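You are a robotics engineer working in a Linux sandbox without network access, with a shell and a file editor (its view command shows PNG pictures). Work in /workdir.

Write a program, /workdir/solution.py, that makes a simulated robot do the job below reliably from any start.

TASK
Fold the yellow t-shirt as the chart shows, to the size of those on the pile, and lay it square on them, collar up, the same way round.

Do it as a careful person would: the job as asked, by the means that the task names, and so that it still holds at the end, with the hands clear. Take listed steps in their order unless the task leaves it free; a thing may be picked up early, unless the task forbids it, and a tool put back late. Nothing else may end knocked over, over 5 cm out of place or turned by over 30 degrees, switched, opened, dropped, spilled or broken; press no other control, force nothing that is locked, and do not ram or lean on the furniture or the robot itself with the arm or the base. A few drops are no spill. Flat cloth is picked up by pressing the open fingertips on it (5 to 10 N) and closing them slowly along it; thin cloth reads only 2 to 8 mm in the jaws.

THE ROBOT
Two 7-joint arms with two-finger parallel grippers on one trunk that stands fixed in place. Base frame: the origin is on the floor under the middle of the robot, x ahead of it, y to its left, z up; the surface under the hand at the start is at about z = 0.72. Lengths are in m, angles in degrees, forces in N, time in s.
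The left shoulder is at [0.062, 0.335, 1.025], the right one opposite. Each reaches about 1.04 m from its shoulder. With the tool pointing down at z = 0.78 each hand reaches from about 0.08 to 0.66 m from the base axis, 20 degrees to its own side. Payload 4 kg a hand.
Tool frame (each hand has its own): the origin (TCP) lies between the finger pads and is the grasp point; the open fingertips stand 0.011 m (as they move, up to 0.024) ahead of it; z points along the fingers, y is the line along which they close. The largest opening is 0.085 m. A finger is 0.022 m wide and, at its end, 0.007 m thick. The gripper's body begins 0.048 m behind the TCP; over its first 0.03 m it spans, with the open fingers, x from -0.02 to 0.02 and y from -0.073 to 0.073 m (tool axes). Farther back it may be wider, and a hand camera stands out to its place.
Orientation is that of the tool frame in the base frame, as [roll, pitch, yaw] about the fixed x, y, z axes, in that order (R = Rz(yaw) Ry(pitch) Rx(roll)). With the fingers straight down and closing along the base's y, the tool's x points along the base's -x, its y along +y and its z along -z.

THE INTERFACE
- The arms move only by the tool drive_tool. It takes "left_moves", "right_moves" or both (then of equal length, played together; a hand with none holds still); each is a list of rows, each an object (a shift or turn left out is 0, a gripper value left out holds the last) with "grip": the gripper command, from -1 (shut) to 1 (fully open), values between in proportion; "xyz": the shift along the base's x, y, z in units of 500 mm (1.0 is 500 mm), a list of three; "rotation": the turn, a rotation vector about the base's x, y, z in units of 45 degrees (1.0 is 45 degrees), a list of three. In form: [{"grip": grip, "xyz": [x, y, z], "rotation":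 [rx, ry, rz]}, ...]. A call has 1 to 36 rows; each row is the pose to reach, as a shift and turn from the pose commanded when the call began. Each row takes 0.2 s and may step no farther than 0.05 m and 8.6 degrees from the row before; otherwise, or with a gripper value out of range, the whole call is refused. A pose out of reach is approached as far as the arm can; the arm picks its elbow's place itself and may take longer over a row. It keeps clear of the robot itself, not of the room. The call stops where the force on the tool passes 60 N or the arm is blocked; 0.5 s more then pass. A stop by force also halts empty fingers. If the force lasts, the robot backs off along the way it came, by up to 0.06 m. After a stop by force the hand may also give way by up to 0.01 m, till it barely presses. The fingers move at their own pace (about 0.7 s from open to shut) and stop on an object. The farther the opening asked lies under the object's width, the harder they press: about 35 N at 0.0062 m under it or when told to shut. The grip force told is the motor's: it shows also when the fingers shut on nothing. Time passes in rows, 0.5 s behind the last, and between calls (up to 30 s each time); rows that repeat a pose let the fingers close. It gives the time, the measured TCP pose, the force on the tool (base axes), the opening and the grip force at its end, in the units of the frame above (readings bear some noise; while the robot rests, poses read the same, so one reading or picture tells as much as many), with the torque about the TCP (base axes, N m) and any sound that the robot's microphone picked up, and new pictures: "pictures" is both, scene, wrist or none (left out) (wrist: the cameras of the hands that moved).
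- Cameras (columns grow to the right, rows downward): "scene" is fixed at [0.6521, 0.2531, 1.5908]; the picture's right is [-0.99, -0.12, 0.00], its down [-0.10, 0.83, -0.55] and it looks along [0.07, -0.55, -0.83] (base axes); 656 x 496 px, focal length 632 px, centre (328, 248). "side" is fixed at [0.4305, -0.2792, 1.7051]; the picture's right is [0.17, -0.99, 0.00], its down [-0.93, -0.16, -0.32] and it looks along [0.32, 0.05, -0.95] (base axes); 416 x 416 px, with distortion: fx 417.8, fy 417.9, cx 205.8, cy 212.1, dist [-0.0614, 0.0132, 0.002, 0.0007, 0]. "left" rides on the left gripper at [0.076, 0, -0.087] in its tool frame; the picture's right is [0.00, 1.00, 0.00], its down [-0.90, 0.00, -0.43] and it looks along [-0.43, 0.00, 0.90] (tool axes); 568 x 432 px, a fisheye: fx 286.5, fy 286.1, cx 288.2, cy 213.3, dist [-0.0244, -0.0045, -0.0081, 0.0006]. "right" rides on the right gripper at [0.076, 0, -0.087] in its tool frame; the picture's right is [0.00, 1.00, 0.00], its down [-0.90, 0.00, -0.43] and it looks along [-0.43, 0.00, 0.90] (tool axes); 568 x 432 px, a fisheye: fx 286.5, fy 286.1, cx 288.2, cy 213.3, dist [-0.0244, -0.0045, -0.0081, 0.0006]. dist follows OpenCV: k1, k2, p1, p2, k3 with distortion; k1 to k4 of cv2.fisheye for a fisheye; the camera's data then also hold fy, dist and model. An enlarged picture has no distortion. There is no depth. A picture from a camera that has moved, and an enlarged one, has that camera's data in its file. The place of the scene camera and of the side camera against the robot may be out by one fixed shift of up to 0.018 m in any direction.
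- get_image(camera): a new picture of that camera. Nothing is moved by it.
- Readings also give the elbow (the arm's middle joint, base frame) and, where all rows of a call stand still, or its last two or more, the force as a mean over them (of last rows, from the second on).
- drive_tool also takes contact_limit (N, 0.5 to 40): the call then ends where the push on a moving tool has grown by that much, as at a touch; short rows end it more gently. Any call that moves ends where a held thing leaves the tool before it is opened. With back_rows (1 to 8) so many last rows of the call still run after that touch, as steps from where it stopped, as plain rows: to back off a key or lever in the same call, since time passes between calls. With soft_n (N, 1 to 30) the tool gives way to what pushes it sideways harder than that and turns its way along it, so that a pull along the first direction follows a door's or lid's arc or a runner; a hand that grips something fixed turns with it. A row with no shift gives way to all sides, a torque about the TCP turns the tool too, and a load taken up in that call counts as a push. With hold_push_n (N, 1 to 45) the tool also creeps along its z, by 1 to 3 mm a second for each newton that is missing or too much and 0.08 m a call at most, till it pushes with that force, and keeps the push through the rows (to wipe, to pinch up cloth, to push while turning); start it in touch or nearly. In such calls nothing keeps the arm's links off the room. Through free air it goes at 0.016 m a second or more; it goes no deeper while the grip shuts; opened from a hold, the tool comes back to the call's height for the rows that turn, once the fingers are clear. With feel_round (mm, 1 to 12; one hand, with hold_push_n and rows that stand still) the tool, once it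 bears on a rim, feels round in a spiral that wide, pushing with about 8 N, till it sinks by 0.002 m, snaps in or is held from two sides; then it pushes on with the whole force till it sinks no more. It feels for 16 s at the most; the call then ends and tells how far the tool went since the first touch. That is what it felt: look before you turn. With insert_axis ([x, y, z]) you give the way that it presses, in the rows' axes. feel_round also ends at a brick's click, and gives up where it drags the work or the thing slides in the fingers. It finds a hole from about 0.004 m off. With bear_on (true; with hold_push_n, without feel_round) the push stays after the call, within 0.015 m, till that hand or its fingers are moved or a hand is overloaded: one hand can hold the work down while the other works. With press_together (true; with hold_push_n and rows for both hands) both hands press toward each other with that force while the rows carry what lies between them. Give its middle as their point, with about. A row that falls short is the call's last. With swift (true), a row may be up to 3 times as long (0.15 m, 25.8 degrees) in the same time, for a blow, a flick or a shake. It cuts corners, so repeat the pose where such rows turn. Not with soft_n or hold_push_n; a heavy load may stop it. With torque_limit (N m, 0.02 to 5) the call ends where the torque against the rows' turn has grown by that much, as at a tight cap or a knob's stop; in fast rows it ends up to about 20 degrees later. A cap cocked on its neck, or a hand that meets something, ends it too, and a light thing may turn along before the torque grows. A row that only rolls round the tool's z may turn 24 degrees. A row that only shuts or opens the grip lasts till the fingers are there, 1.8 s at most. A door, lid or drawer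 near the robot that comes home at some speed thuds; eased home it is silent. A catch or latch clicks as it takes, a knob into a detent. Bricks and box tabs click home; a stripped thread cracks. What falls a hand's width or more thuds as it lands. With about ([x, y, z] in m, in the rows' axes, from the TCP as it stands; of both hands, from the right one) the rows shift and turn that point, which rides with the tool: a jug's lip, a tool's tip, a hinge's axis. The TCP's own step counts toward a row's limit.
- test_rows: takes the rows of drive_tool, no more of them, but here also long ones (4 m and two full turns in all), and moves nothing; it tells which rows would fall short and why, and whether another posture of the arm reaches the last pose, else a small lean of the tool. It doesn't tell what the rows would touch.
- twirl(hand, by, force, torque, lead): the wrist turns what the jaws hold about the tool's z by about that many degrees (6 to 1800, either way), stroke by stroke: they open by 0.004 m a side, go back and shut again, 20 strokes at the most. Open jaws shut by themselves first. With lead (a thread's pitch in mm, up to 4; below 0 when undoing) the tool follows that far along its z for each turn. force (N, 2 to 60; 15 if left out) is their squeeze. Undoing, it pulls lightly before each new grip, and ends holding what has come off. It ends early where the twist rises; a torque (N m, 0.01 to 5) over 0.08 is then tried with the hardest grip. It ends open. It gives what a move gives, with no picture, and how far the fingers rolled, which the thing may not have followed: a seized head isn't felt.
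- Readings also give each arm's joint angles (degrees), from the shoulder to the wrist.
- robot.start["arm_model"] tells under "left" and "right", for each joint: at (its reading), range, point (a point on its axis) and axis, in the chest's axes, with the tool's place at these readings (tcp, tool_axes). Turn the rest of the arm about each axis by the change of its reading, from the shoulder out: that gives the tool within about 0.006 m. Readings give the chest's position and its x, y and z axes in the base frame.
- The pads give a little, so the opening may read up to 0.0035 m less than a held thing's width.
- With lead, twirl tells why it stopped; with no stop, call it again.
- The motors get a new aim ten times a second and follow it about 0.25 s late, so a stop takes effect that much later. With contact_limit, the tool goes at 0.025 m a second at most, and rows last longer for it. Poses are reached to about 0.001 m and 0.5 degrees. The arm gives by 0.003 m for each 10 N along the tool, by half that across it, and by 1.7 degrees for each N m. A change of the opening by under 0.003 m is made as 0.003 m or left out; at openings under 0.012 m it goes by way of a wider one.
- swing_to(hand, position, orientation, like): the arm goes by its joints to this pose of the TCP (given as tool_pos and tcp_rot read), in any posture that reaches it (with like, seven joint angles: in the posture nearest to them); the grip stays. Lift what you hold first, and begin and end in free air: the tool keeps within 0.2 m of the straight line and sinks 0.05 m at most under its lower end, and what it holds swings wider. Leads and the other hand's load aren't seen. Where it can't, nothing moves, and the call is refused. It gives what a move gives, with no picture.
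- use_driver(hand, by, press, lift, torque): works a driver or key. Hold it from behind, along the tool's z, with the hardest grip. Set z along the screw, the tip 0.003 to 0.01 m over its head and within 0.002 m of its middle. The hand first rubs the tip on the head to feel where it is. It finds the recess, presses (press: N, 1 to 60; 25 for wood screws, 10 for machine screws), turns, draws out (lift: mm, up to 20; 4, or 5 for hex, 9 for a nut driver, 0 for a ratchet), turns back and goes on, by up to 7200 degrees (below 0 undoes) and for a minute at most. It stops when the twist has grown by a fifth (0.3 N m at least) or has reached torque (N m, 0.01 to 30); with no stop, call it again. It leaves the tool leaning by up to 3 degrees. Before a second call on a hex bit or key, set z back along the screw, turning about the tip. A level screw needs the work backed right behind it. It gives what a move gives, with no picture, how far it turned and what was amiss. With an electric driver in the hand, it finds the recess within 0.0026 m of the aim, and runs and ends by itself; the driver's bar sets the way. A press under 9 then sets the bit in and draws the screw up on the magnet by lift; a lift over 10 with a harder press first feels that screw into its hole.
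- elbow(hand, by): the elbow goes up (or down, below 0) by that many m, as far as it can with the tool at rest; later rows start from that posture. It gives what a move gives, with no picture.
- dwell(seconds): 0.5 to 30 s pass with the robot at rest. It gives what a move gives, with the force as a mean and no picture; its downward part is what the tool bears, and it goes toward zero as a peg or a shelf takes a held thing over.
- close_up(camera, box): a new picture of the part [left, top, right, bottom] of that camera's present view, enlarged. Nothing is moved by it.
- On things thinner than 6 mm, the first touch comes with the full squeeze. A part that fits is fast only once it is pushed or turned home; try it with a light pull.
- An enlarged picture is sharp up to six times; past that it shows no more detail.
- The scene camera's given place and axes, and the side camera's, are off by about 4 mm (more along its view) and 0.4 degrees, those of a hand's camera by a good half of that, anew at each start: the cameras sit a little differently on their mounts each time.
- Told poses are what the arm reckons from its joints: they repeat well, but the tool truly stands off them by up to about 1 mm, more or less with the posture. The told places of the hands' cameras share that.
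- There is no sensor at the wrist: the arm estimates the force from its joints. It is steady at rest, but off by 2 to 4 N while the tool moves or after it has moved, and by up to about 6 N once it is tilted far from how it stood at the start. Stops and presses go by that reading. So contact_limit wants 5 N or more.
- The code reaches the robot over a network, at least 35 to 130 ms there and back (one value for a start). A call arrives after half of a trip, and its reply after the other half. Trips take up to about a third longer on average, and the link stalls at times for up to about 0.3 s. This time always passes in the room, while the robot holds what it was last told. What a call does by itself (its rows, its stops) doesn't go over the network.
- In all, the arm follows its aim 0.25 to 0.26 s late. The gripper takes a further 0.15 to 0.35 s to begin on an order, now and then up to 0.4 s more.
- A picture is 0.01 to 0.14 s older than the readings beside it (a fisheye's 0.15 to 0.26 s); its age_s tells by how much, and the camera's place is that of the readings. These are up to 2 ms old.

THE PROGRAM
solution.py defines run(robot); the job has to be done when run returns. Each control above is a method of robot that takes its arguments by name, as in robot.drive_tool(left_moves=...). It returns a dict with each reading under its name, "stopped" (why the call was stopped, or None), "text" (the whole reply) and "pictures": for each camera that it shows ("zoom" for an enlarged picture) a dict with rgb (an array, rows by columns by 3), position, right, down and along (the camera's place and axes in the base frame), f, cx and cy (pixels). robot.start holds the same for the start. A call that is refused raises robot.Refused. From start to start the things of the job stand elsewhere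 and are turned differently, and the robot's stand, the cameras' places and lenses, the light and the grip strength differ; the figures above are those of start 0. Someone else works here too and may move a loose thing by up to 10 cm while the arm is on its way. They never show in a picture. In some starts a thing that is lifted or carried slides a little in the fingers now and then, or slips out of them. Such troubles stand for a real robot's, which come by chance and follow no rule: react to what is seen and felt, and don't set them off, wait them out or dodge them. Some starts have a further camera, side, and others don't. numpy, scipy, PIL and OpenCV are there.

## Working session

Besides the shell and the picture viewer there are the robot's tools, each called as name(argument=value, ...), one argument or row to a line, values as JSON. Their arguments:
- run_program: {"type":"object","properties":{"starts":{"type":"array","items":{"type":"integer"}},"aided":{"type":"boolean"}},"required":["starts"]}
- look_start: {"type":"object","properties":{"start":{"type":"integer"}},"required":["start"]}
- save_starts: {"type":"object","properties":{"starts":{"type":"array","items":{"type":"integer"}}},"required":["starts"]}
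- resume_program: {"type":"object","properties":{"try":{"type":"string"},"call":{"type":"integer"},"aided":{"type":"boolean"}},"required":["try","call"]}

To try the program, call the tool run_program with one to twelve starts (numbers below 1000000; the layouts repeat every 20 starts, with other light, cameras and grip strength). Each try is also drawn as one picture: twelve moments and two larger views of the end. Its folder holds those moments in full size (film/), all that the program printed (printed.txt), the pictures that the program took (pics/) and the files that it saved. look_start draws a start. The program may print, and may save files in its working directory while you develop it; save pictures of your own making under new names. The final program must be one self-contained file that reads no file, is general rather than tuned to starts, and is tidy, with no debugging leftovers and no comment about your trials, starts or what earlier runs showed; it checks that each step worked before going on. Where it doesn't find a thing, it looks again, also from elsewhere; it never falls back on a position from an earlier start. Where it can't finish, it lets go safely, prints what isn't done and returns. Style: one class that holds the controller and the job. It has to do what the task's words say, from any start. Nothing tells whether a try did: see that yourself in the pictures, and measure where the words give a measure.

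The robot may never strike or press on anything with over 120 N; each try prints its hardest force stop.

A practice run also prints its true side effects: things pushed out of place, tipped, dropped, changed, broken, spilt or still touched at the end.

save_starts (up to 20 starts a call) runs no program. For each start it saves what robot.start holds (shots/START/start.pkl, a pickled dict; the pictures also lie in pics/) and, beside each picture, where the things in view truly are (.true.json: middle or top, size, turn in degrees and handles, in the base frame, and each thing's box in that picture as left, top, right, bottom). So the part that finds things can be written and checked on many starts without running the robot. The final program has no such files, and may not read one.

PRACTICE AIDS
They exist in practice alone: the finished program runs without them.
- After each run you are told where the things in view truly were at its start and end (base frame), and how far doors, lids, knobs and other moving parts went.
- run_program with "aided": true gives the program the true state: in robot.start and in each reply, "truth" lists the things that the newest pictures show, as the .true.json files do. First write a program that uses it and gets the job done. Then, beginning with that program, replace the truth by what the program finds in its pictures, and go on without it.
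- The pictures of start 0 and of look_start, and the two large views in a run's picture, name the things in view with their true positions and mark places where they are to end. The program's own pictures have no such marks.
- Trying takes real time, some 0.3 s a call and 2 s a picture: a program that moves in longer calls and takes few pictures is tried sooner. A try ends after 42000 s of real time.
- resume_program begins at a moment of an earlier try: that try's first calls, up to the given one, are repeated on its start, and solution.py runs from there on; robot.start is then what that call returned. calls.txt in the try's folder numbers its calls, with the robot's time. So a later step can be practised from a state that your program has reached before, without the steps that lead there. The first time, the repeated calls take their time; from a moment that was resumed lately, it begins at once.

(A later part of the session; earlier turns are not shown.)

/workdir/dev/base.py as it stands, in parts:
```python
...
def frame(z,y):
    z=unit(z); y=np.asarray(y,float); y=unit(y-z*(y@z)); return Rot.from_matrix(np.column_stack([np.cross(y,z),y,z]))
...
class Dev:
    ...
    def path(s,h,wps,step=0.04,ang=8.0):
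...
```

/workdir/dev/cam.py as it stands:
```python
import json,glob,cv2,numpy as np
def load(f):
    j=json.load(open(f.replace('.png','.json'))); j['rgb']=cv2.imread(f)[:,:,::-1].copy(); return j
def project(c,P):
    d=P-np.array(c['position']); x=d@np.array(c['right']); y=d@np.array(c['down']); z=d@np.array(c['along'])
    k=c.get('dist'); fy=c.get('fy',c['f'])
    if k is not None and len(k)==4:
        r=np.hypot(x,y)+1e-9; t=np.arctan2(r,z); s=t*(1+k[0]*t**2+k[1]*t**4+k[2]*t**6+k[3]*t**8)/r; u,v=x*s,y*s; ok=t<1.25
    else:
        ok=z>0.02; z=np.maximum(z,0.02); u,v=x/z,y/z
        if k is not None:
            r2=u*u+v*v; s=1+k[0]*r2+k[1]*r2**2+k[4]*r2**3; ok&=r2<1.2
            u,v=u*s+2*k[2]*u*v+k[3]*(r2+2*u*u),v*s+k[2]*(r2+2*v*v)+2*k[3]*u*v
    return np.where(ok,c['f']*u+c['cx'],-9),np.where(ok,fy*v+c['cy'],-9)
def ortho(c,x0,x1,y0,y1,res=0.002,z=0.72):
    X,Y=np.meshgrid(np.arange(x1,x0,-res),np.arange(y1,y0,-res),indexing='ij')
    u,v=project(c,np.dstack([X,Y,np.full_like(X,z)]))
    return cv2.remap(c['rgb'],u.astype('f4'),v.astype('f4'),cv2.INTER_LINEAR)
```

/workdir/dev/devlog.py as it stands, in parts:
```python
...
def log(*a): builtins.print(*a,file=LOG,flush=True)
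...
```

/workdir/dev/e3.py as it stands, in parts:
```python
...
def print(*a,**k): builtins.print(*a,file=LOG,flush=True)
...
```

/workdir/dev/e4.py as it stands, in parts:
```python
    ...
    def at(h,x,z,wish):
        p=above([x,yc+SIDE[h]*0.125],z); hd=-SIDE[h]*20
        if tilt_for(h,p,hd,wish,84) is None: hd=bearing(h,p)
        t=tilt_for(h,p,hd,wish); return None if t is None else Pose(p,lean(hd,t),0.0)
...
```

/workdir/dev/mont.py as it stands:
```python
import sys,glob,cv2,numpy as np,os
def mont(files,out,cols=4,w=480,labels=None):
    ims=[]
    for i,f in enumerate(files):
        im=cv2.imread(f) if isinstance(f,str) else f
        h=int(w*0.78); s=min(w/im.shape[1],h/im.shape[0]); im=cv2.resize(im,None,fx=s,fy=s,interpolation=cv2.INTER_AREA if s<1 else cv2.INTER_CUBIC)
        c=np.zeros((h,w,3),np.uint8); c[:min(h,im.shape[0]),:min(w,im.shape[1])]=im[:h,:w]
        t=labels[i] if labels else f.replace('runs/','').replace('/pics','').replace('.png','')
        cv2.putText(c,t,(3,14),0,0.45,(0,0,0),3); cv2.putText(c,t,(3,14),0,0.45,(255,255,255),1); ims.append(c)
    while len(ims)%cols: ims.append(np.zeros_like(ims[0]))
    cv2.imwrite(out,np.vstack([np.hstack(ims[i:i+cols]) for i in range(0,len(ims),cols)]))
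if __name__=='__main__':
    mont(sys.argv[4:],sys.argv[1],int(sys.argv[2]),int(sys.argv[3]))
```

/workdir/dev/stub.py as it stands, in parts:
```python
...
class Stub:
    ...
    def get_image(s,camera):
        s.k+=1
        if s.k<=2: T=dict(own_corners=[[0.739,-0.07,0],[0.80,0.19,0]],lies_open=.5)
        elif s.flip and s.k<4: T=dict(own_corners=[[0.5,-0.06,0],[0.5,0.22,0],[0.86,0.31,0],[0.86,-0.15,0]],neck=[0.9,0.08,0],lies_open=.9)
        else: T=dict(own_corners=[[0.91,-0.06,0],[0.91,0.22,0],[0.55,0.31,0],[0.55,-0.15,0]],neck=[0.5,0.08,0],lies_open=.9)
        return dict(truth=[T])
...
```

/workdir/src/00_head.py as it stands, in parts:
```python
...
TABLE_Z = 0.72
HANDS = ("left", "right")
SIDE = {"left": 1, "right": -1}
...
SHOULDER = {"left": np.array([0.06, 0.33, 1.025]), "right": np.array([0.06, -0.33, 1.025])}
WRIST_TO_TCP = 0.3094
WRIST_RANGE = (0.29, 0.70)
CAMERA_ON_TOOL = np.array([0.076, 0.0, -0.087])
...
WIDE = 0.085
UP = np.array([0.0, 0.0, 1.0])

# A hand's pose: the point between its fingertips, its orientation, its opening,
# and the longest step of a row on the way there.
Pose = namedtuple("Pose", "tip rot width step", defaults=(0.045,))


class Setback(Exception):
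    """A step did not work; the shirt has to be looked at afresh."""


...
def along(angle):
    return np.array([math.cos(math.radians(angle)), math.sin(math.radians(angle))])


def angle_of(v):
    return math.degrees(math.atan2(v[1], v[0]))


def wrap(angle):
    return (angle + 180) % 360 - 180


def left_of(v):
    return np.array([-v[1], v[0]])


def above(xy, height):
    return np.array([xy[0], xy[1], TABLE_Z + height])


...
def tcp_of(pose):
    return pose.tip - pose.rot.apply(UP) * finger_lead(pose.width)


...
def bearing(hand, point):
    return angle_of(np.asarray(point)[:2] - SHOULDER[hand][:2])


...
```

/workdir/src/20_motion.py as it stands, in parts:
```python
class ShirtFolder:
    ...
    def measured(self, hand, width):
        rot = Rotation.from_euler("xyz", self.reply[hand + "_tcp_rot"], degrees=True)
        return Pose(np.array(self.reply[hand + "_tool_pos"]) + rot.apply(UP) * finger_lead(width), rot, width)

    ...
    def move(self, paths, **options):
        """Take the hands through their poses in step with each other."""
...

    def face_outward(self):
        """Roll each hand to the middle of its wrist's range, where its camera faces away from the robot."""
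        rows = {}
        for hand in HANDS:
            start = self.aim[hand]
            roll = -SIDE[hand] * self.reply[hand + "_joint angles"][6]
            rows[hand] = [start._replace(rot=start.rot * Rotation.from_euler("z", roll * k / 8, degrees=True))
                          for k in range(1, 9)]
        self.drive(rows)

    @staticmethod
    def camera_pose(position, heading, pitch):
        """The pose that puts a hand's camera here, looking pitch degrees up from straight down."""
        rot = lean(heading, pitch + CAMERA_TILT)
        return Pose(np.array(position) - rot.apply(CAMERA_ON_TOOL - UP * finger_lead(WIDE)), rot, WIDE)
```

View /tmp/m1.png

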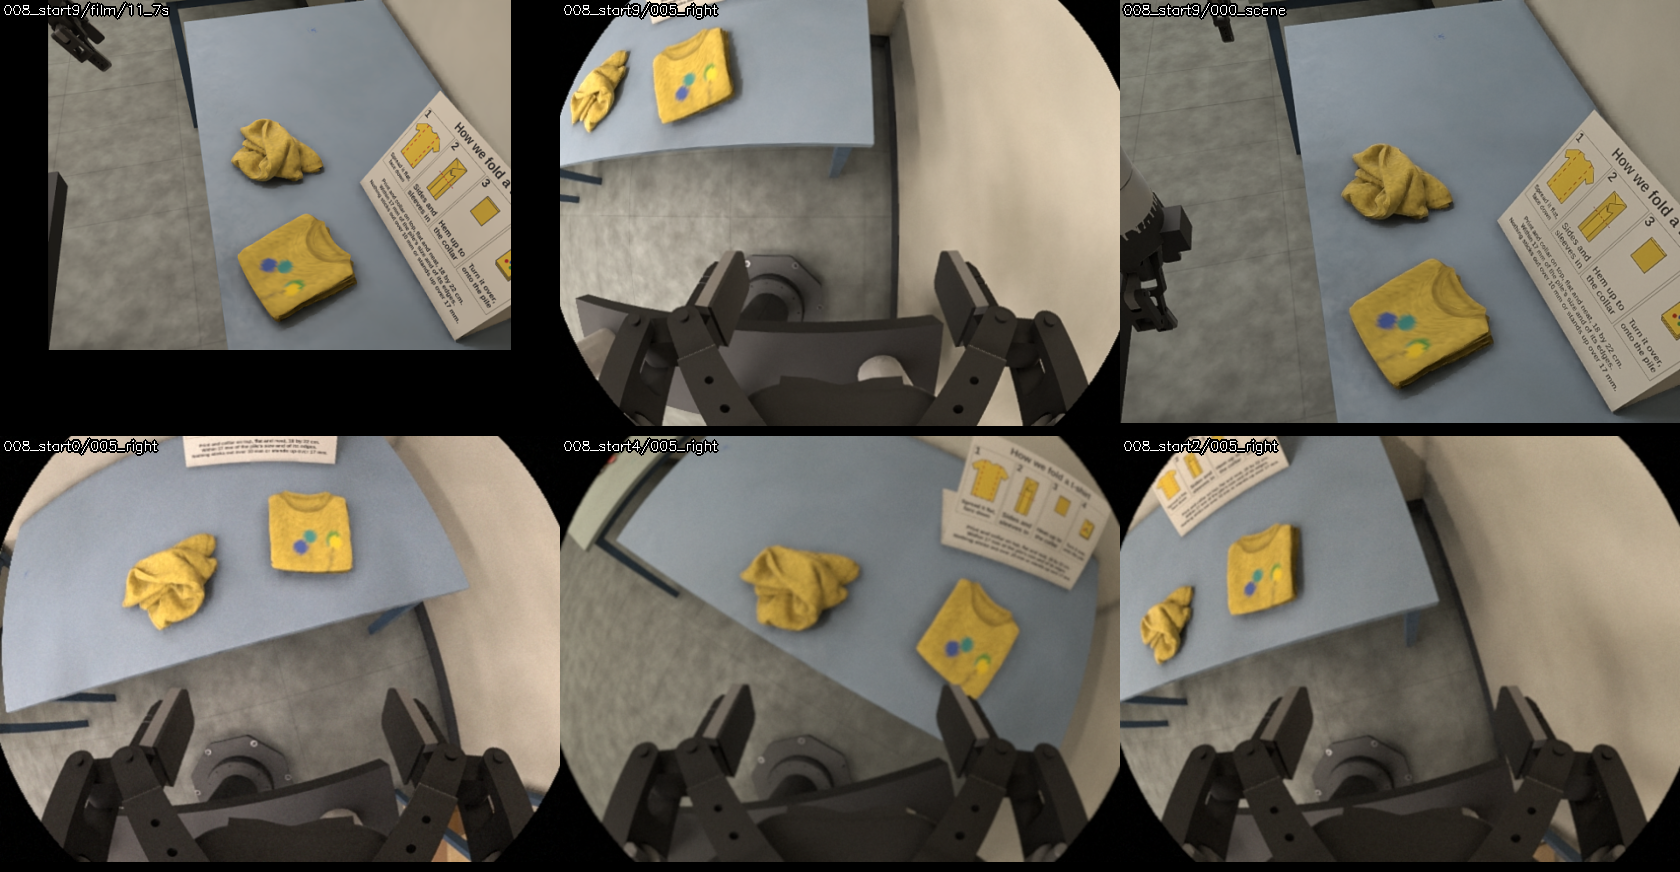

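```bash
cd /workdir; cat > dev/kin.py <<'E'
import pickle,numpy as np,math
from scipy.spatial.transform import Rotation as Rot
M=pickle.load(open('/workdir/shots/7/start.pkl','rb'))['arm_model']; CH=np.array([0,0,1.0248])
def rod(a,t):
    K=np.array([[0,-a[2],a[1]],[a[2],0,-a[0]],[-a[1],a[0],0]]); return np.eye(3)+math.sin(t)*K+(1-math.cos(t))*K@K
class Arm:
    def __init__(s,h):
        m=M[h]; s.at=np.array(m['at']); s.P=np.array(m['point'])+CH; s.A=np.array(m['axis']); s.A/=np.linalg.norm(s.A,axis=1)[:,None]
        s.tcp=np.array(m['tcp'])+CH; s.R=Rot.from_matrix(np.array(m['tool_axes']).T).as_matrix(); s.rng=np.array(m['range'])
    def fk(s,q):
        R=np.eye(3); t=np.zeros(3); P=[];A=[]
        for i in range(7):
            p=R@s.P[i]+t; a=R@s.A[i]; P.append(p); A.append(a); Q=rod(a,math.radians(q[i]-s.at[i])); R=Q@R; t=Q@(t-p)+p
        return R@s.tcp+t,R@s.R,np.array(P),np.array(A)
    def step(s,q,p,R,W=np.ones(7),it=6):
        q=np.array(q,float)
        for _ in range(it):
            x,X,P,A=s.fk(q); e=np.r_[p-x,Rot.from_matrix(R@X.T).as_rotvec()*0.3]
            if np.linalg.norm(e)<2e-4: break
            J=np.vstack([np.cross(A,x-P).T,A.T*0.3])*W
            q=np.clip(q+np.degrees(W*(J.T@np.linalg.solve(J@J.T+1e-4*np.eye(6),e))),s.rng[:,0],s.rng[:,1])
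        return q
    def line(s,q,p,R,n=12,**k):
        x,X,_,_=s.fk(q); rv=Rot.from_matrix(R@X.T).as_rotvec()
        for i in range(1,n+1): q=s.step(q,x+(p-x)*i/n,Rot.from_rotvec(rv*i/n).as_matrix()@X,**k)
        return q
E
python - <<'E'
import sys,re; sys.path.insert(0,'/workdir/dev')
from kin import *
np.set_printoptions(suppress=True,linewidth=200)
for s in range(10):
    st=pickle.load(open(f'/workdir/shots/{s}/start.pkl','rb'))
    L=[l for l in open(f'/workdir/runs/008_start{s}/log.txt') if 'J(' in l]
    for k,h in enumerate(('left','right')):
        a=Arm(h); J=[np.array(eval(re.findall(r'J(\([^)]*\))',l)[k]),float) for l in L]
        q0=np.array(st[h+'_joint angles']); x,X,_,_=a.fk(J[0]); x0,X0,_,_=a.fk(q0); q=q0
        for i in range(1,9): q=a.step(q,x0,X0@Rot.from_euler('z',-(1 if k==0 else -1)*q0[6]*i/8,degrees=True).as_matrix())
        x,X,P,_=a.fk(J[1]); q2=a.line(J[0],x,X)
        print(s,h[0],q0.round(),'roll',J[0],(q-J[0]).round(),'move',J[1],(q2-J[1]).round(),P[3].round(2))
E
```

```text
0 l [ 24.  28. -17.  84.   8.  69. 138.] roll [ 66.  33.  53.  86. -27.  74.  31.] [-22.  -6. -38.  -1.  20.  -5. -17.] move [ 71. -30.  27. 113.  39.  70. -50.] [ 5. -1.  1.  0.  2.  2. -3.] [-0.    0.53  1.39]
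0 r [  39.   38.   74.   90.  -38.   80. -141.] roll [-31.  29. -42.  88.  20.  71. -53.] [ 52.  -3.  80.   2. -37.  -1.  34.] move [-32. -32. -26. 112.  -9.  62.  -8.] [-2. -1. -0. -0. -2.  0.  2.] [-0.13 -0.22  1.38]
1 l [ 51.  26.   4.  86.  -2.  69. 133.] roll [ 80.  32.  51.  87. -25.  74.  21.] [ -9.  -4. -17.  -0.   9.  -3.  -8.] move [ 77. -32.  28. 113.  43.  74. -54.] [ 8. -2.  2.  0.  4.  5. -5.] [0.02 0.55 1.38]
1 r [  -1.    3.   27.   97.   -2.   80. -152.] roll [-84.  12. -71.  95.  12.  81. -16.] [ 77.  -9.  92.   2. -13.  -1.  16.] move [-57. -40. -29. 112. -28.  70.  16.] [-12.  -5.   1.   0.  -8.   7.  11.] [-0.09 -0.1   1.35]
2 l [   2.   27.   39.   87.  -18.   72. -141.] roll [-62.  46. -77.  84.  44.  85. -54.] [ 43. -22.  83.   2. -47. -15.  41.] move [ -97.   32. -145.  111.   45.   74.  -53.] [-0. -0. -0.  0. -0. -0.  0.] [0.02 0.55 1.38]
2 r [ 50.  23.   4.  77.  -2.  80. 134.] roll [ 83.  30.  59.  78. -26.  86.  21.] [-15.  -6. -28.  -0.  14.  -4. -11.] move [ 92. -31.  24. 113.  48.  91. -82.] [ 1. -0.  0.  0.  0.  0. -0.] [ 0.07 -0.54  1.39]
3 l [ 47.  20.   3.  83.  -1.  77. 136.] roll [ 87.  30.  68.  85. -28.  84.  26.] [-22.  -9. -39.  -1.  18.  -6. -17.] move [136.  30. 160. 113. -26.  63.  28.] [ 7. -1.  2. -0.  4. -2. -5.] [-0.08  0.17  1.39]
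3 r [   2.   23.   40.   84.  -15.   78. -141.] roll [-64.  40. -76.  81.  39.  88. -48.] [ 47. -19.  86.   2. -43. -11.  37.] move [-104.   27. -157.  112.   44.   80.  -71.] [-5. -1. -2.  0. -2. -2.  3.] [-0.   -0.51  1.4 ]
4 l [ 51.  24.   2.  69.  -1.  86. 131.] roll [ 75.  28.  44.  70. -19.  89.  15.] [ -8.  -2. -16.   0.   7.  -2.  -6.] move [ 70. -30.  27. 113.  39.  70. -49.] [ 7. -2.  2.  0.  3.  3. -4.] [-0.01  0.53  1.39]
4 r [ -24.   19.   18.   94.   -6.   67. -137.] roll [-77.  32. -63.  93.  30.  74. -34.] [ 33. -12.  54.   1. -26.  -7.  24.] move [-123.   25. -165.  113.   38.   74.  -62.] [-11.  -0.  -5.   0.  -4.  -3.   6.] [-0.05 -0.47  1.41]
5 l [ 44.  23.  -4.  87.   2.  70. 132.] roll [ 81.  30.  55.  89. -25.  74.  25.] [-18.  -6. -31.  -1.  15.  -4. -14.] move [ 80. -33.  29. 113.  44.  76. -56.] [ 4. -1.  1.  0.  2.  2. -3.] [0.03 0.55 1.38]
5 r [  46.   22.   81.   94.  -21.   83. -142.] roll [-32.  11. -23.  92.   4.  78. -30.] [ 58.   0.  70.   2. -12.   0.  14.] move [-23. -30. -24. 112.  -2.  61. -16.] [-1. -0. -0. -0. -1.  0.  1.] [-0.14 -0.25  1.39]
6 l [  3.  20. -35.  84.  12.  79. 142.] roll [ 71.  25.  66.  87. -23.  83.  35.] [-49.  -8. -74.  -2.  25.  -5. -26.] move [ 71. -30.  27. 112.  39.  71. -50.] [ 1. -0.  0.  0.  0.  0. -0.] [-0.    0.53  1.39]
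6 r [-12.  30. -48.  78.  22.  82. 144.] roll [ 57.  34.  70.  80. -32.  87.  48.] [-50. -11. -85.  -2.  38.  -8. -34.] move [127.  40. 157. 114. -25.  69.  16.] [-5.  2. -0.  0. -3.  2.  5.] [-0.09 -0.1   1.35]
7 l [ -7.  30. -40.  84.  20.  72. 145.] roll [ 60.  42.  78.  87. -41.  84.  54.] [-46. -17. -84.  -2.  43. -14. -39.] move [111.  37. 154. 113. -40.  76.  46.] [ 0. -0.  0.  0.  0. -0. -0.] [-0.02  0.09  1.36]
7 r [-21.  34. -62.  83.  30.  81. 139.] roll [ 50.  27.  55.  86. -22.  79.  47.] [-53.  -3. -82.  -3.  33.  -4. -31.] move [ 48. -25.   7. 113.  33.  73. -61.] [17. -2.  8.  0.  6.  6. -8.] [-0.05 -0.47  1.41]
8 l [-18.  25. -48.  79.  18.  84. 151.] roll [ 56.  29.  71.  81. -28.  89.  43.] [-54. -10. -86.  -1.  33.  -7. -31.] move [119.  34. 155. 113. -36.  71.  40.] [ 5. -2.  1. -0.  3. -3. -3.] [-0.04  0.11  1.37]
8 r [-35.  32. -75.  82.  31.  89. 142.] roll [ 38.  17.  39.  85. -10.  82.  40.] [-56.   2. -77.  -2.  22.   0. -22.] move [ 29. -24.  -3. 113.  26.  68. -51.] [14. -0.  7.  0.  5.  4. -7.] [-0.09 -0.42  1.41]
9 l [ -18.   23.   28.   78.  -11.   82. -135.] roll [-66.  31. -52.  76.  24.  85. -30.] [ 31.  -9.  53.   1. -24.  -4.  21.] move [-75. -25. -38. 108. -32.  69.  32.] [-6. -2. -2. -0. -3.  3.  4.] [0.01 0.16 1.4 ]
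9 r [ 48.  23.   0.  74.   0.  84. 132.] roll [ 80.  28.  54.  75. -23.  88.  20.] [-15.  -5. -27.  -1.  13.  -3. -11.] move [ 83. -19.  26. 109.  35.  78. -61.] [19. -4.  9.  0.  6.  6. -8.] [ 0.05 -0.46  1.42]
```

```bash
cd /workdir; python - <<'E'
import sys,re; sys.path.insert(0,'/workdir/dev')
from cam import *
np.set_printoptions(suppress=True,linewidth=200,precision=2)
fs=[f'runs/008_start{s}/pics/005_right.png' for s in range(10)]+[sorted(glob.glob(f'runs/004_start{s}/pics/*_right.png'))[1] for s in(16,17,18,27,47,67)]+[sorted(glob.glob(f'runs/007_start{s}/pics/*_left.png'))[1] for s in(87,107,127,147)]
ims=[]
for f in fs:
    c=load(f); l=np.log(cv2.GaussianBlur(c['rgb'].astype('f4'),(0,0),1.2)+4)
    a=l[...,2]-l[...,0]; g=l[...,1]-0.5*(l[...,0]+l[...,2])
    y=(a<-0.7)&(l[...,0]>4); ring=(cv2.dilate(y.astype('u1'),np.ones((25,25)))>0)&~(cv2.dilate(y.astype('u1'),np.ones((13,13)))>0)
    t=np.median(a[ring])
    print(f[5:18],'yellow',np.percentile(a[y],[5,50,95]),np.median(g[y]).round(2),'table',np.percentile(a[ring],[25,50,75]),np.median(g[ring]).round(2),np.median(c['rgb'][ring],0))
    ims.append(cv2.applyColorMap(np.clip((a-t)*320+192,0,255).astype('u1'),cv2.COLORMAP_TURBO))
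from mont import mont
mont(ims,'/tmp/m1.png',5,360,labels=[f[5:18] for f in fs])
E
```

```text
008_start0/pi yellow [-1.06 -0.99 -0.8 ] 0.28 table [0.06 0.07 0.08] -0.01 [143. 146. 154.]
008_start1/pi yellow [-1.25 -1.1  -0.83] 0.3 table [-0.26 -0.02  0.  ] 0.0 [142. 140. 140.]
008_start2/pi yellow [-1.21 -1.04 -0.79] 0.3 table [-0.2   0.04  0.05] 0.01 [142. 146. 148.]
008_start3/pi yellow [-1.15 -1.03 -0.81] 0.31 table [-0.19  0.05  0.06] 0.01 [142. 147. 149.]
008_start4/pi yellow [-1.21 -1.06 -0.81] 0.31 table [-0.22  0.04  0.06] 0.02 [118. 121. 119.]
008_start5/pi yellow [-1.2  -1.12 -0.84] 0.3 table [-0.24 -0.01 -0.  ] -0.01 [133. 130. 131.]
008_start6/pi yellow [-1.03 -0.97 -0.79] 0.29 table [0.12 0.13 0.15] -0.01 [101. 107. 115.]
008_start7/pi yellow [-1.01 -0.95 -0.77] 0.26 table [0.13 0.15 0.16] -0.03 [118. 122. 136.]
008_start8/pi yellow [-1.17 -1.07 -0.77] 0.3 table [-0.2   0.02  0.03] 0.01 [123. 126. 124.]
008_start9/pi yellow [-1.06 -0.97 -0.76] 0.29 table [0.07 0.08 0.08] 0.0 [167. 174. 181.]
004_start16/p yellow [-1.22 -1.14 -0.84] 0.32 table [-0.27 -0.06 -0.04] 0.02 [164. 162. 155.]
004_start17/p yellow [-1.13 -0.98 -0.77] 0.35 table [-0.13 -0.1   0.12] 0.04 [141. 154. 157.]
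004_start18/p yellow [-1.2  -1.05 -0.81] 0.32 table [-0.2   0.05  0.07] 0.02 [129. 133. 133.]
004_start27/p yellow [-1.2  -1.1  -0.85] 0.34 table [-0.16 -0.15 -0.1 ] 0.02 [130. 132. 128.]
004_start47/p yellow [-1.25 -1.07 -0.79] 0.3 table [-0.28 -0.14 -0.01] 0.01 [43. 37. 32.]
004_start67/p yellow [-1.34 -1.13 -0.87] 0.31 table [-0.3  -0.19 -0.05] 0.03 [42. 36. 30.]
007_start87/p yellow [-1.11 -1.02 -0.84] 0.32 table [-0.14 -0.01  0.01] 0.03 [167. 170. 164.]
007_start107/ yellow [-1.11 -1.02 -0.87] 0.29 table [0.02 0.05 0.06] 0.0 [127. 130. 133.]
007_start127/ yellow [-1.07 -1.   -0.85] 0.3 table [0.   0.05 0.06] 0.02 [136. 141. 142.]
007_start147/ yellow [-1.22 -1.14 -0.92] 0.31 table [-0.12 -0.07 -0.06] 0.01 [130. 125. 119.]
```

View /tmp/m1.png

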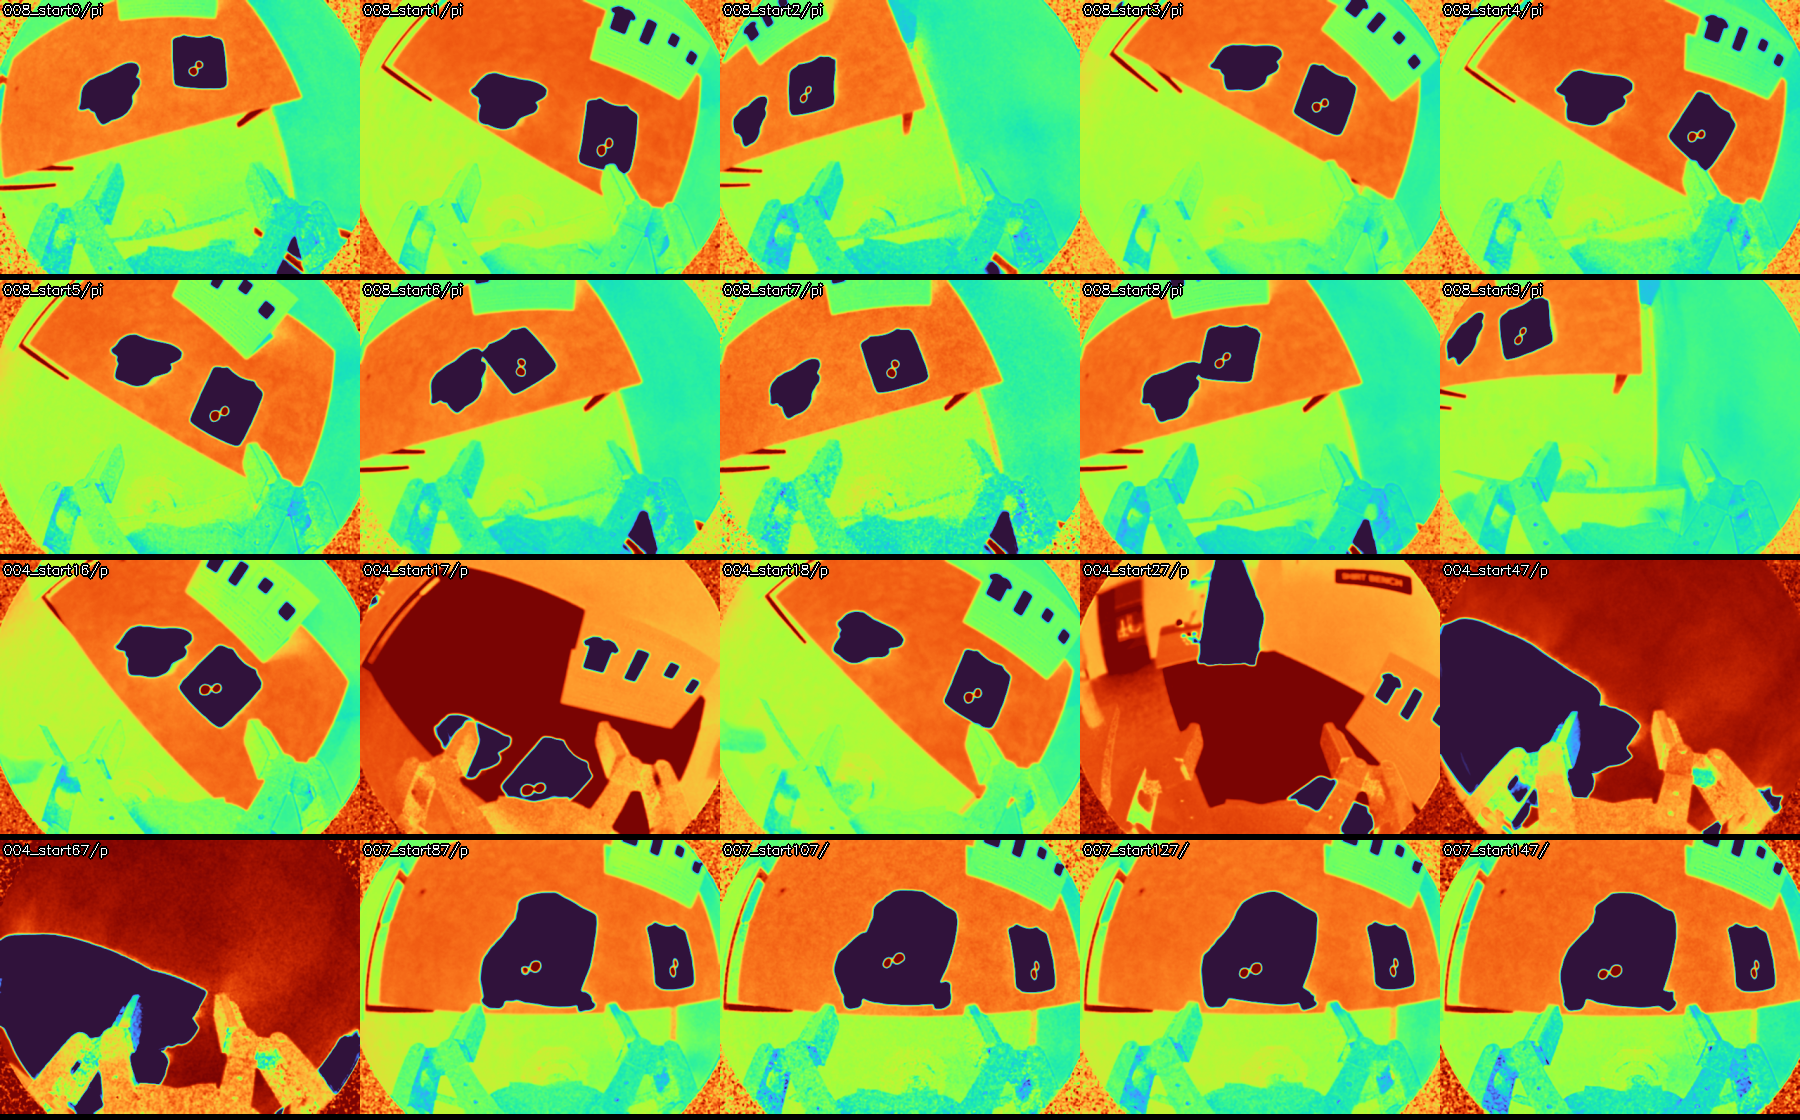

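```bash
cd /workdir; python - <<'E'
import sys,re; sys.path.insert(0,'/workdir/dev')
from cam import *
ims=[]
for s in range(20):
    for t in json.load(open(f'shots/{s}/pics/000_scene.true.json'))['things']:
        if 'chart' in t['name']:
            c=load(f'shots/{s}/pics/000_scene.png'); C=np.array(t['centre']); a=np.radians(t['yaw'])
            ex=np.array([np.cos(a),np.sin(a),0]); n=np.array([-ex[1],ex[0],0]); sz=t['size']
            b=C-n*sz[1]/2-[0,0,sz[2]/2]; top=C+[0,0,sz[2]/2]; ey=(top-b)/np.linalg.norm(top-b)
            V,U=np.meshgrid(np.arange(0.29,-0.01,-0.0006),np.arange(-0.22,0.22,0.0006),indexing='ij')
            u,v=project(c,b+U[...,None]*ex+V[...,None]*ey); im=cv2.remap(c['rgb'],u.astype('f4'),v.astype('f4'),cv2.INTER_CUBIC)
            ims.append((abs((c['position']-C)@np.cross(ex,ey))/np.linalg.norm(c['position']-C)**3,s,im[:,:,::-1]))
ims.sort(key=lambda a:-a[0]); print([(round(a,2),s) for a,s,_ in ims])
cv2.imwrite('/tmp/m1.png',np.hstack([i[2] for i in ims[:2]]))
E
```

```text
[(np.float64(0.75), 17), (np.float64(0.64), 4)]
```

View /tmp/m1.png

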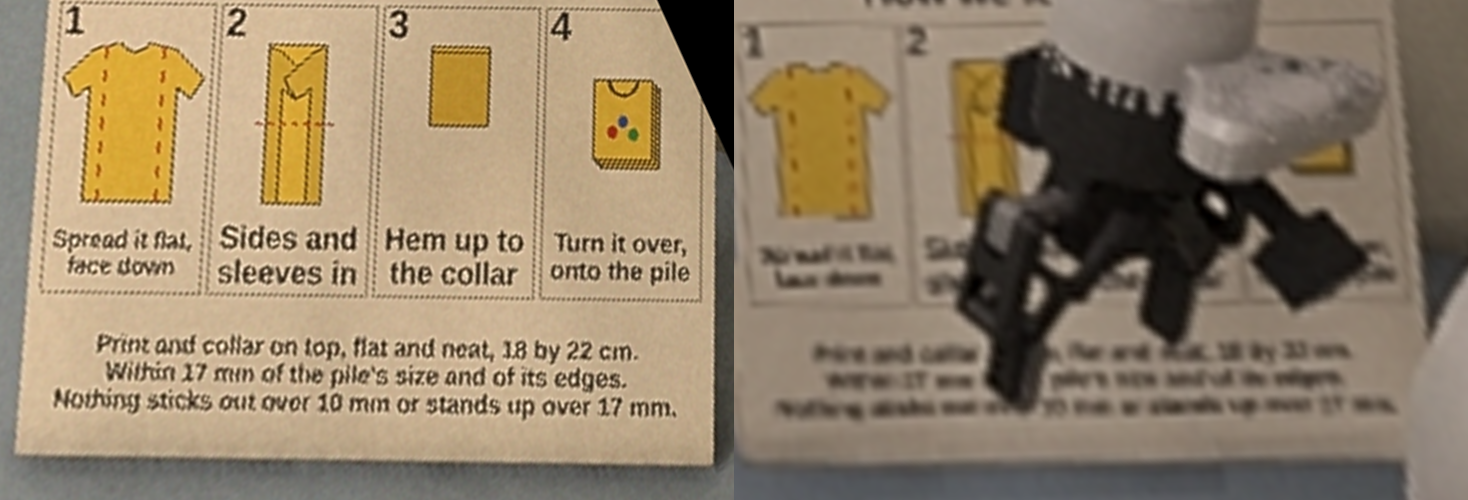

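```bash
cd /workdir && python - <<'E'
s=open('src/00_head.py').read()
s=s.replace('''WRIST_RANGE = (0.29, 0.70)''','''WRIST_RANGE = (0.30, 0.715)''')
s=s.replace('''UP = np.array([0.0, 0.0, 1.0])
''','''UP = np.array([0.0, 0.0, 1.0])

PILE_SIZE = (0.229, 0.189)
PILE_HEIGHT = 0.041
SHIRT_LENGTH = 0.42
SHIRT_HALF = 0.135
SLEEVE_HALF = 0.20
''')
s=s.replace('''class Setback(''','''# The table seen from straight above, as masks on a grid whose cell [i, j] lies at origin + res * (i, j).
View = namedtuple("View", "origin res seen table cloth ink light")


class Setback(''')
s=s.replace('''def above(xy''','''def place(frame, s, t=0.0):
    """The point s ahead and t to the left in a frame (x, y, heading)."""
    ahead = along(frame[2])
    return np.asarray(frame[:2]) + np.multiply.outer(s, ahead) + np.multiply.outer(t, left_of(ahead))


def local(frame, points):
    """Points as (ahead, left) in a frame."""
    ahead = along(frame[2])
    return (np.asarray(points) - frame[:2]) @ np.column_stack([ahead, left_of(ahead)])


def above(xy''')
open('src/00_head.py','w').write(s)
E
cat > src/10_vision.py <<'E'


# ---- pictures ----

def project(picture, points):
    """Where points fall in a hand's picture (column, row), and whether they show there clear of the fingers."""
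    offset = points - picture["position"]
    x, y, z = (offset @ picture[axis] for axis in ("right", "down", "along"))
    if picture.get("model") == "fisheye":
        radius = np.hypot(x, y) + 1e-9
        theta = np.arctan2(radius, z)
        scale = theta * np.polyval([*picture["dist"][::-1], 1], theta ** 2) / radius
        shown = theta < 0.95
    else:
        scale = 1 / np.maximum(z, 0.01)
        shown = z > 0.01
    column = picture["f"] * x * scale + picture["cx"]
    row = picture.get("fy", picture["f"]) * y * scale + picture["cy"]
    rows, columns = picture["rgb"].shape[:2]
    shown &= (column > 1) & (column < columns - 2) & (row > 1) & (row < rows - 2)
    shown &= (y < 0.125 * z) | ((np.abs(x) < 0.30 * z) & (y < 0.38 * z))
    return column, row, shown


def top_view(picture, centre, half, res, height=0.002):
    """Sort what a picture shows on the plane at this height into table, yellow cloth and the blue of a print."""
    origin = np.asarray(centre, float) - half
    steps = np.arange(round(2 * half / res) + 1) * res
    x, y = np.meshgrid(origin[0] + steps, origin[1] + steps, indexing="ij")
    column, row, seen = project(picture, np.dstack([x, y, np.full_like(x, TABLE_Z + height)]))
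    rgb = cv2.GaussianBlur(picture["rgb"].astype(np.float32), (0, 0), 0.9)
    rgb = cv2.remap(rgb, column.astype(np.float32), row.astype(np.float32), cv2.INTER_LINEAR)
    if not seen.any():
        return View(origin, res, seen, seen, seen, seen, rgb[..., 0])
    blueness = np.log((rgb[..., 2] + 4) / (rgb[..., 0] + 4))
    light = rgb[..., 0] / np.percentile(rgb[..., 0][seen], 70)
    level = np.percentile(blueness[seen & (light > 0.5)], 88)
    return View(origin, res, seen, seen & (np.abs(blueness - level) < 0.10) & (light > 0.3),
                seen & (blueness < level - 0.58), seen & (blueness > level + 0.22), light)


def disc(radius):
    size = 2 * max(1, round(radius)) + 1
    return cv2.getStructuringElement(cv2.MORPH_ELLIPSE, (size, size))


def morph(mask, operation, radius):
    return cv2.morphologyEx(mask.astype(np.uint8), operation, disc(radius)) > 0


def cells_of(view, mask):
    return view.origin + view.res * np.argwhere(mask)


def sample(view, image, points):
    index = np.moveaxis((np.asarray(points) - view.origin) / view.res, -1, 0)
    return ndimage.map_coordinates(image.astype(np.float32), index.reshape(2, -1), order=1).reshape(index.shape[1:])


def hull_mask(view, points):
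    corners = cv2.convexHull(np.round(16 * (points - view.origin) / view.res).astype(np.int32)[:, ::-1].copy())
    return cv2.fillConvexPoly(np.zeros(view.seen.shape, np.uint8), corners, 1, shift=4) > 0


def largest(mask):
    labels, count = ndimage.label(mask)
    return labels == 1 + np.argmax(np.bincount(labels.ravel())[1:]) if count else mask


def rectangle(frame, length, width):
    return place(frame, np.array([1, 1, -1, -1]) * length / 2, np.array([1, -1, -1, 1]) * width / 2)


def rim(length, width, spacing=0.01):
    """Points (s, t) round a rectangle."""
    s = np.linspace(-length / 2, length / 2, round(length / spacing) + 1)
    t = np.linspace(-width / 2, width / 2, round(width / spacing) + 1)
    return (np.concatenate([s, s, np.full_like(t, s[0]), np.full_like(t, s[-1])]),
            np.concatenate([np.full_like(s, t[0]), np.full_like(s, t[-1]), t, t]))


def find_pile(view):
    """The frame (middle, heading of the collar) of the filled, printed rectangle of the pile's size, and its fit."""
    solid = ndimage.binary_fill_holes(view.cloth | view.ink)
    blurred = cv2.GaussianBlur(solid.astype(np.float32), (0, 0), 0.005 / view.res)
    inner = rim(PILE_SIZE[0] - 0.02, PILE_SIZE[1] - 0.02)
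    outer = rim(PILE_SIZE[0] + 0.02, PILE_SIZE[1] + 0.02)

    def fit(frame):
        return sample(view, blurred, place(frame, *inner)).mean() - sample(view, blurred, place(frame, *outer)).mean()

    best = (None, 0.0)
    prints, count = ndimage.label(morph(view.ink & morph(solid, cv2.MORPH_ERODE, 0.02 / view.res),
                                        cv2.MORPH_DILATE, 0.012 / view.res))
    for label in range(1, count + 1):
        spot = cells_of(view, prints == label).mean(0)
        guess = max((np.append(place((*spot, heading), s, t), heading) for heading in range(-180, 180, 10)
                     for s in (0.025, 0.045) for t in (-0.02, 0.0)), key=fit)
        found = optimize.minimize(lambda frame: -fit(frame), guess, method="Nelder-Mead",
                                  options={"initial_simplex": guess + np.vstack([np.zeros(3), np.diag([0.01, 0.01, 5])]),
                                           "xatol": 1e-3, "fatol": 1e-4})
        if -found.fun > best[1]:
            best = (found.x, -found.fun)
    return best


def pile_mask(view, picture, pile):
    """The cells of a view of the table that the pile covers or hides."""
    corners = rectangle(pile, PILE_SIZE[0] + 0.02, PILE_SIZE[1] + 0.02)
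    camera = picture["position"]
    spread = (camera[2] - TABLE_Z) / (camera[2] - TABLE_Z - PILE_HEIGHT)
    return hull_mask(view, np.vstack([corners, camera[:2] + (corners - camera[:2]) * spread]))


def front_edge(view, top, beside):
    """The table's edge toward the robot, as a frame on it that heads into the table."""
    points = cells_of(view, top & morph(beside, cv2.MORPH_DILATE, 1.5))
    points = points[np.linalg.norm(points, axis=1) < 0.9]
    best = np.zeros(len(points), bool)
    for heading in np.arange(-80, 80, 0.5):
        depth = points @ along(heading)
        counts, bins = np.histogram(depth, np.arange(0.0, 0.8, 0.008))
        near = np.abs(depth - bins[np.argmax(counts)] - 0.004) < 0.008
        if near.sum() > best.sum():
            best = near
    if best.sum() * view.res < 0.3:
        return None
    middle = points[best].mean(0)
    normal = np.linalg.svd(points[best] - middle, full_matrices=False)[2][1]
    return np.append(middle, angle_of(normal * np.sign(normal @ middle)))


def plan_lane(view, blocked, edge):
    """Where to spread the shirt: the frame of its near end, and how far out from there both hands can hold it up."""
    room = ndimage.distance_transform_edt(~blocked) * view.res - ndimage.distance_transform_edt(blocked) * view.res
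    near = np.stack(np.meshgrid(np.arange(0.3, 0.8, 0.005), np.arange(-0.7, 0.7, 0.005)), -1).reshape(-1, 2)
    near = near[np.abs(local(edge, near)[:, 0] - 0.06) < 0.12]
    s, t = rim(SHIRT_LENGTH + 0.03, 2 * SLEEVE_HALF, 0.03)
    best = (-np.inf,)
    for heading in range(-60, 61, 4):
        ahead = along(heading)
        length = np.full(len(near), SHIRT_LENGTH + 0.07)
        inside = np.full(len(near), np.inf)
        for hand in HANDS:
            corner = near + SIDE[hand] * SHIRT_HALF * left_of(ahead)
            inside = np.minimum(inside, local(edge, corner)[:, 0])
            ahead_by, aside = local((*SHOULDER[hand][:2], heading), corner).T
            length = np.minimum(length, np.sqrt(np.maximum(1.035 ** 2 - aside ** 2, 0)) - ahead_by)
        clear = sample(view, room, near[:, None] + place((0, 0, heading), s + s.max(), t)).min(1)
        margins = np.array([length - SHIRT_LENGTH - 0.02, clear - 0.015, inside - 0.01])
        score = (np.minimum(margins.min(0), 0.012) + 0.2 * np.minimum(margins, [[0.05], [0.06], [0.012]]).sum(0)
                 - 0.03 * inside - 0.0002 * abs(wrap(heading - edge[2])) - 0.02 * np.abs(near[:, 1] + 0.3 * ahead[1]))
        i = np.argmax(score)
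        if score[i] > best[0]:
            best = (score[i], np.append(near[i], heading), length[i], margins[:, i])
    return best[1:]
E
cat > src/30_survey.py <<'E'

    def go(self, paths, **options):
        if not self.move(paths, **options):
            raise Setback(self.reply["stopped"] or "an arm fell short")

    def swing(self, hand, pose):
        """Go to a pose in free air with the elbow up, where it is clear of the walls and of the other arm."""
        like = [-SIDE[hand] * bearing(hand, pose.tip), 15, 0, 85, 0, 55, 0]
        try:
            self.reply = self.robot.swing_to(hand=hand, position=tcp_of(pose._replace(width=self.aim[hand].width)).tolist(),
                                             orientation=pose.rot.as_euler("xyz", degrees=True).tolist(), like=like)
        except self.robot.Refused:
            return False
        self.aim[hand] = self.measured(hand, self.aim[hand].width)
        return not self.reply["stopped"]

    def picture(self, hand):
        return self.robot.get_image(camera=hand)["pictures"][hand]

    # ---- finding the table, the pile and the shirt ----

    def survey(self):
        bearings = {hand: bearing(hand, self.aim[hand].tip) for hand in HANDS}

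        def lookout(hand, reach, pitch):
            return self.camera_pose(above(SHOULDER[hand][:2] + reach * along(bearings[hand]), 0.50), bearings[hand], pitch)

        for hand in HANDS:
            self.swing(hand, lookout(hand, 0.50, 0))
        pictures = [self.picture(hand) for hand in HANDS]
        self.go({hand: [lookout(hand, 0.58, 20)] for hand in HANDS})
        pictures += [self.picture(hand) for hand in HANDS]
        self.map_table(pictures)

    def map_table(self, pictures):
        centre, half, res = (0.6, 0.0), 0.95, 0.004
        self.pile, fit = max((find_pile(top_view(p, centre, half, res, PILE_HEIGHT)) for p in pictures), key=lambda f: f[1])
        views = [top_view(picture, centre, half, res) for picture in pictures]
        view = views[0]
        table = largest(morph(np.any([v.table for v in views], 0), cv2.MORPH_OPEN, 5))
        cloth = np.any([v.cloth | v.ink for v in views], 0)
        beside = morph(np.any([v.seen & ~v.table for v in views], 0) & ~table & ~cloth, cv2.MORPH_OPEN, 4)
        self.edge = front_edge(view, table, beside)
        inward = local(self.edge, cells_of(view, view.seen | True))[:, 0].reshape(table.shape)
        labels, _ = ndimage.label(cloth & (inward > -0.05))
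        on_table = np.isin(labels, labels[morph(table, cv2.MORPH_DILATE, 3) & (labels > 0)])
        pile = hull_mask(view, rectangle(self.pile, PILE_SIZE[0] + 0.01, PILE_SIZE[1] + 0.01))
        blocked = morph((inward > 0.03) & ~table & ~on_table, cv2.MORPH_OPEN, 5) | pile
        self.lane, self.lane_length, margins = plan_lane(view, blocked, self.edge)
        shirt = largest(morph(on_table & ~np.any([pile_mask(view, p, self.pile) for p in pictures], 0), cv2.MORPH_OPEN, 2))
        self.shirt_at = cells_of(view, shirt).mean(0)
        return view, table, blocked, shirt, margins, fit
E
python - <<'E'
s=open('/workdir/src/20_motion.py').read()
a=s.index('    def face_outward'); b=s.index('    @staticmethod')
open('/workdir/src/20_motion.py','w').write(s[:a]+s[b:])
E
cat > dev/lib.py <<'E'
import glob,json,pickle,sys,time,re,os
for f in sorted(glob.glob('/workdir/src/[0-8]*.py')): pass
exec(''.join(open(f).read() for f in sorted(glob.glob('/workdir/src/[0-8]*.py'))))
sys.path.insert(0,'/workdir/dev')
from mont import mont
np.set_printoptions(suppress=True,linewidth=200,precision=3)
def load(f):
    j=json.load(open(f.replace('.png','.json'))); j['rgb']=cv2.imread(f)[:,:,::-1].copy()
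    for k in('position','right','down','along'): j[k]=np.array(j[k])
    return j
def rgbview(p,centre,half,res,height=0.002):
    o=np.asarray(centre,float)-half; st=np.arange(round(2*half/res)+1)*res
    x,y=np.meshgrid(o[0]+st,o[1]+st,indexing='ij'); c,r,seen=project(p,np.dstack([x,y,np.full_like(x,TABLE_Z+height)]))
    return cv2.remap(p['rgb'][:,:,::-1].copy(),c.astype('f4'),r.astype('f4'),cv2.INTER_CUBIC)
def poly(im,view,pts,col,closed=True,th=1):
    cv2.polylines(im,[np.round(16*(np.asarray(pts)-view.origin)/view.res).astype(np.int32)[:,::-1].copy()],closed,col,th,cv2.LINE_AA,4)
def upright(im): return im[::-1,::-1].copy()
def bare():
    d=ShirtFolder.__new__(ShirtFolder); return d
E
cat > dev/t_survey.py <<'E'
from lib import *
ims=[];lab=[]
for dd in sys.argv[1:]:
    fs=[f for f in sorted(glob.glob(dd+'/pics/*.png')) if not '/000_' in f and f.endswith(('left.png','right.png'))][:4 if '004_' not in dd else 2]
    d=bare(); t=time.time(); view,table,blocked,shirt,m,fit=d.map_table([load(f) for f in fs])
    print(dd[5:],'pile',d.pile,'%.2f'%fit,'edge',d.edge,'lane',d.lane,'%.3f'%d.lane_length,m,'%.1fs'%(time.time()-t))
    im=np.zeros(table.shape+(3,),'u1'); im[table]=(160,120,90); im[blocked]=(60,60,120); im[shirt]=(0,200,220)
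    poly(im,view,rectangle(d.pile,*PILE_SIZE),(0,255,0)); poly(im,view,place(d.pile,np.array([0,.15])),(0,255,0)); poly(im,view,place(d.edge,np.zeros(2),np.array([-1,1.])),(255,255,255))
    poly(im,view,place(d.lane,np.array([0,0,1,1])*d.lane_length,np.array([1,-1,-1,1])*0.135),(0,0,255)); poly(im,view,place(d.lane,np.array([0,0,1,1])*0.42,np.array([1,-1,-1,1])*0.2),(255,0,255))
    ims.append(upright(im)[60:400,30:450]); lab.append(dd[5:])
mont(ims,'/tmp/m1.png',5,380,lab)
E
cd /workdir; PYTHONPATH=dev python dev/t_survey.py runs/008_start? runs/004_start1[678]
```

```text
Traceback (most recent call last):
  File "/workdir/dev/t_survey.py", line 1, in <module>
    from lib import *
  File "/workdir/dev/lib.py", line 3, in <module>
    exec(''.join(open(f).read() for f in sorted(glob.glob('/workdir/src/[0-8]*.py'))))
    ~~~~^^^^^^^^^^^^^^^^^^^^^^^^^^^^^^^^^^^^^^^^^^^^^^^^^^^^^^^^^^^^^^^^^^^^^^^^^^^^^^
  File "<string>", line 5, in <module>
ModuleNotFoundError: No module named 'cv2'
```

View /tmp/m1.png

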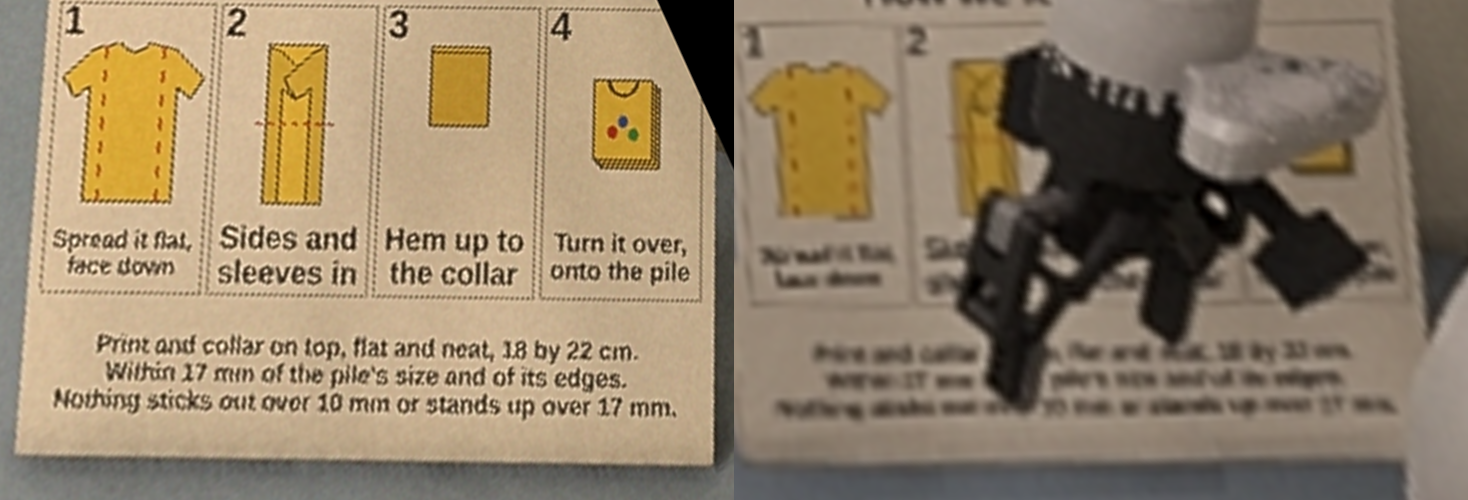

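```bash
cd /workdir; python dev/t_survey.py runs/008_start? runs/004_start1[678]
```

```text
008_start0 pile [  0.683  -0.442 -14.251] 0.55 edge [0.477 0.012 0.067] lane [0.5   0.005 0.   ] 0.490 [0.05  0.061 0.013] 1.3sTraceback (most recent call last):
  File "/workdir/dev/t_survey.py", line 5, in <module>
    d=bare(); t=time.time(); view,table,blocked,shirt,m,fit=d.map_table([load(f) for f in fs])
                                                            ~~~~~~~~~~~^^^^^^^^^^^^^^^^^^^^^^^
  File "<string>", line 375, in map_table
  File "<string>", line 184, in rectangle
  File "<string>", line 64, in place
TypeError: 'NoneType' object is not subscriptable
```

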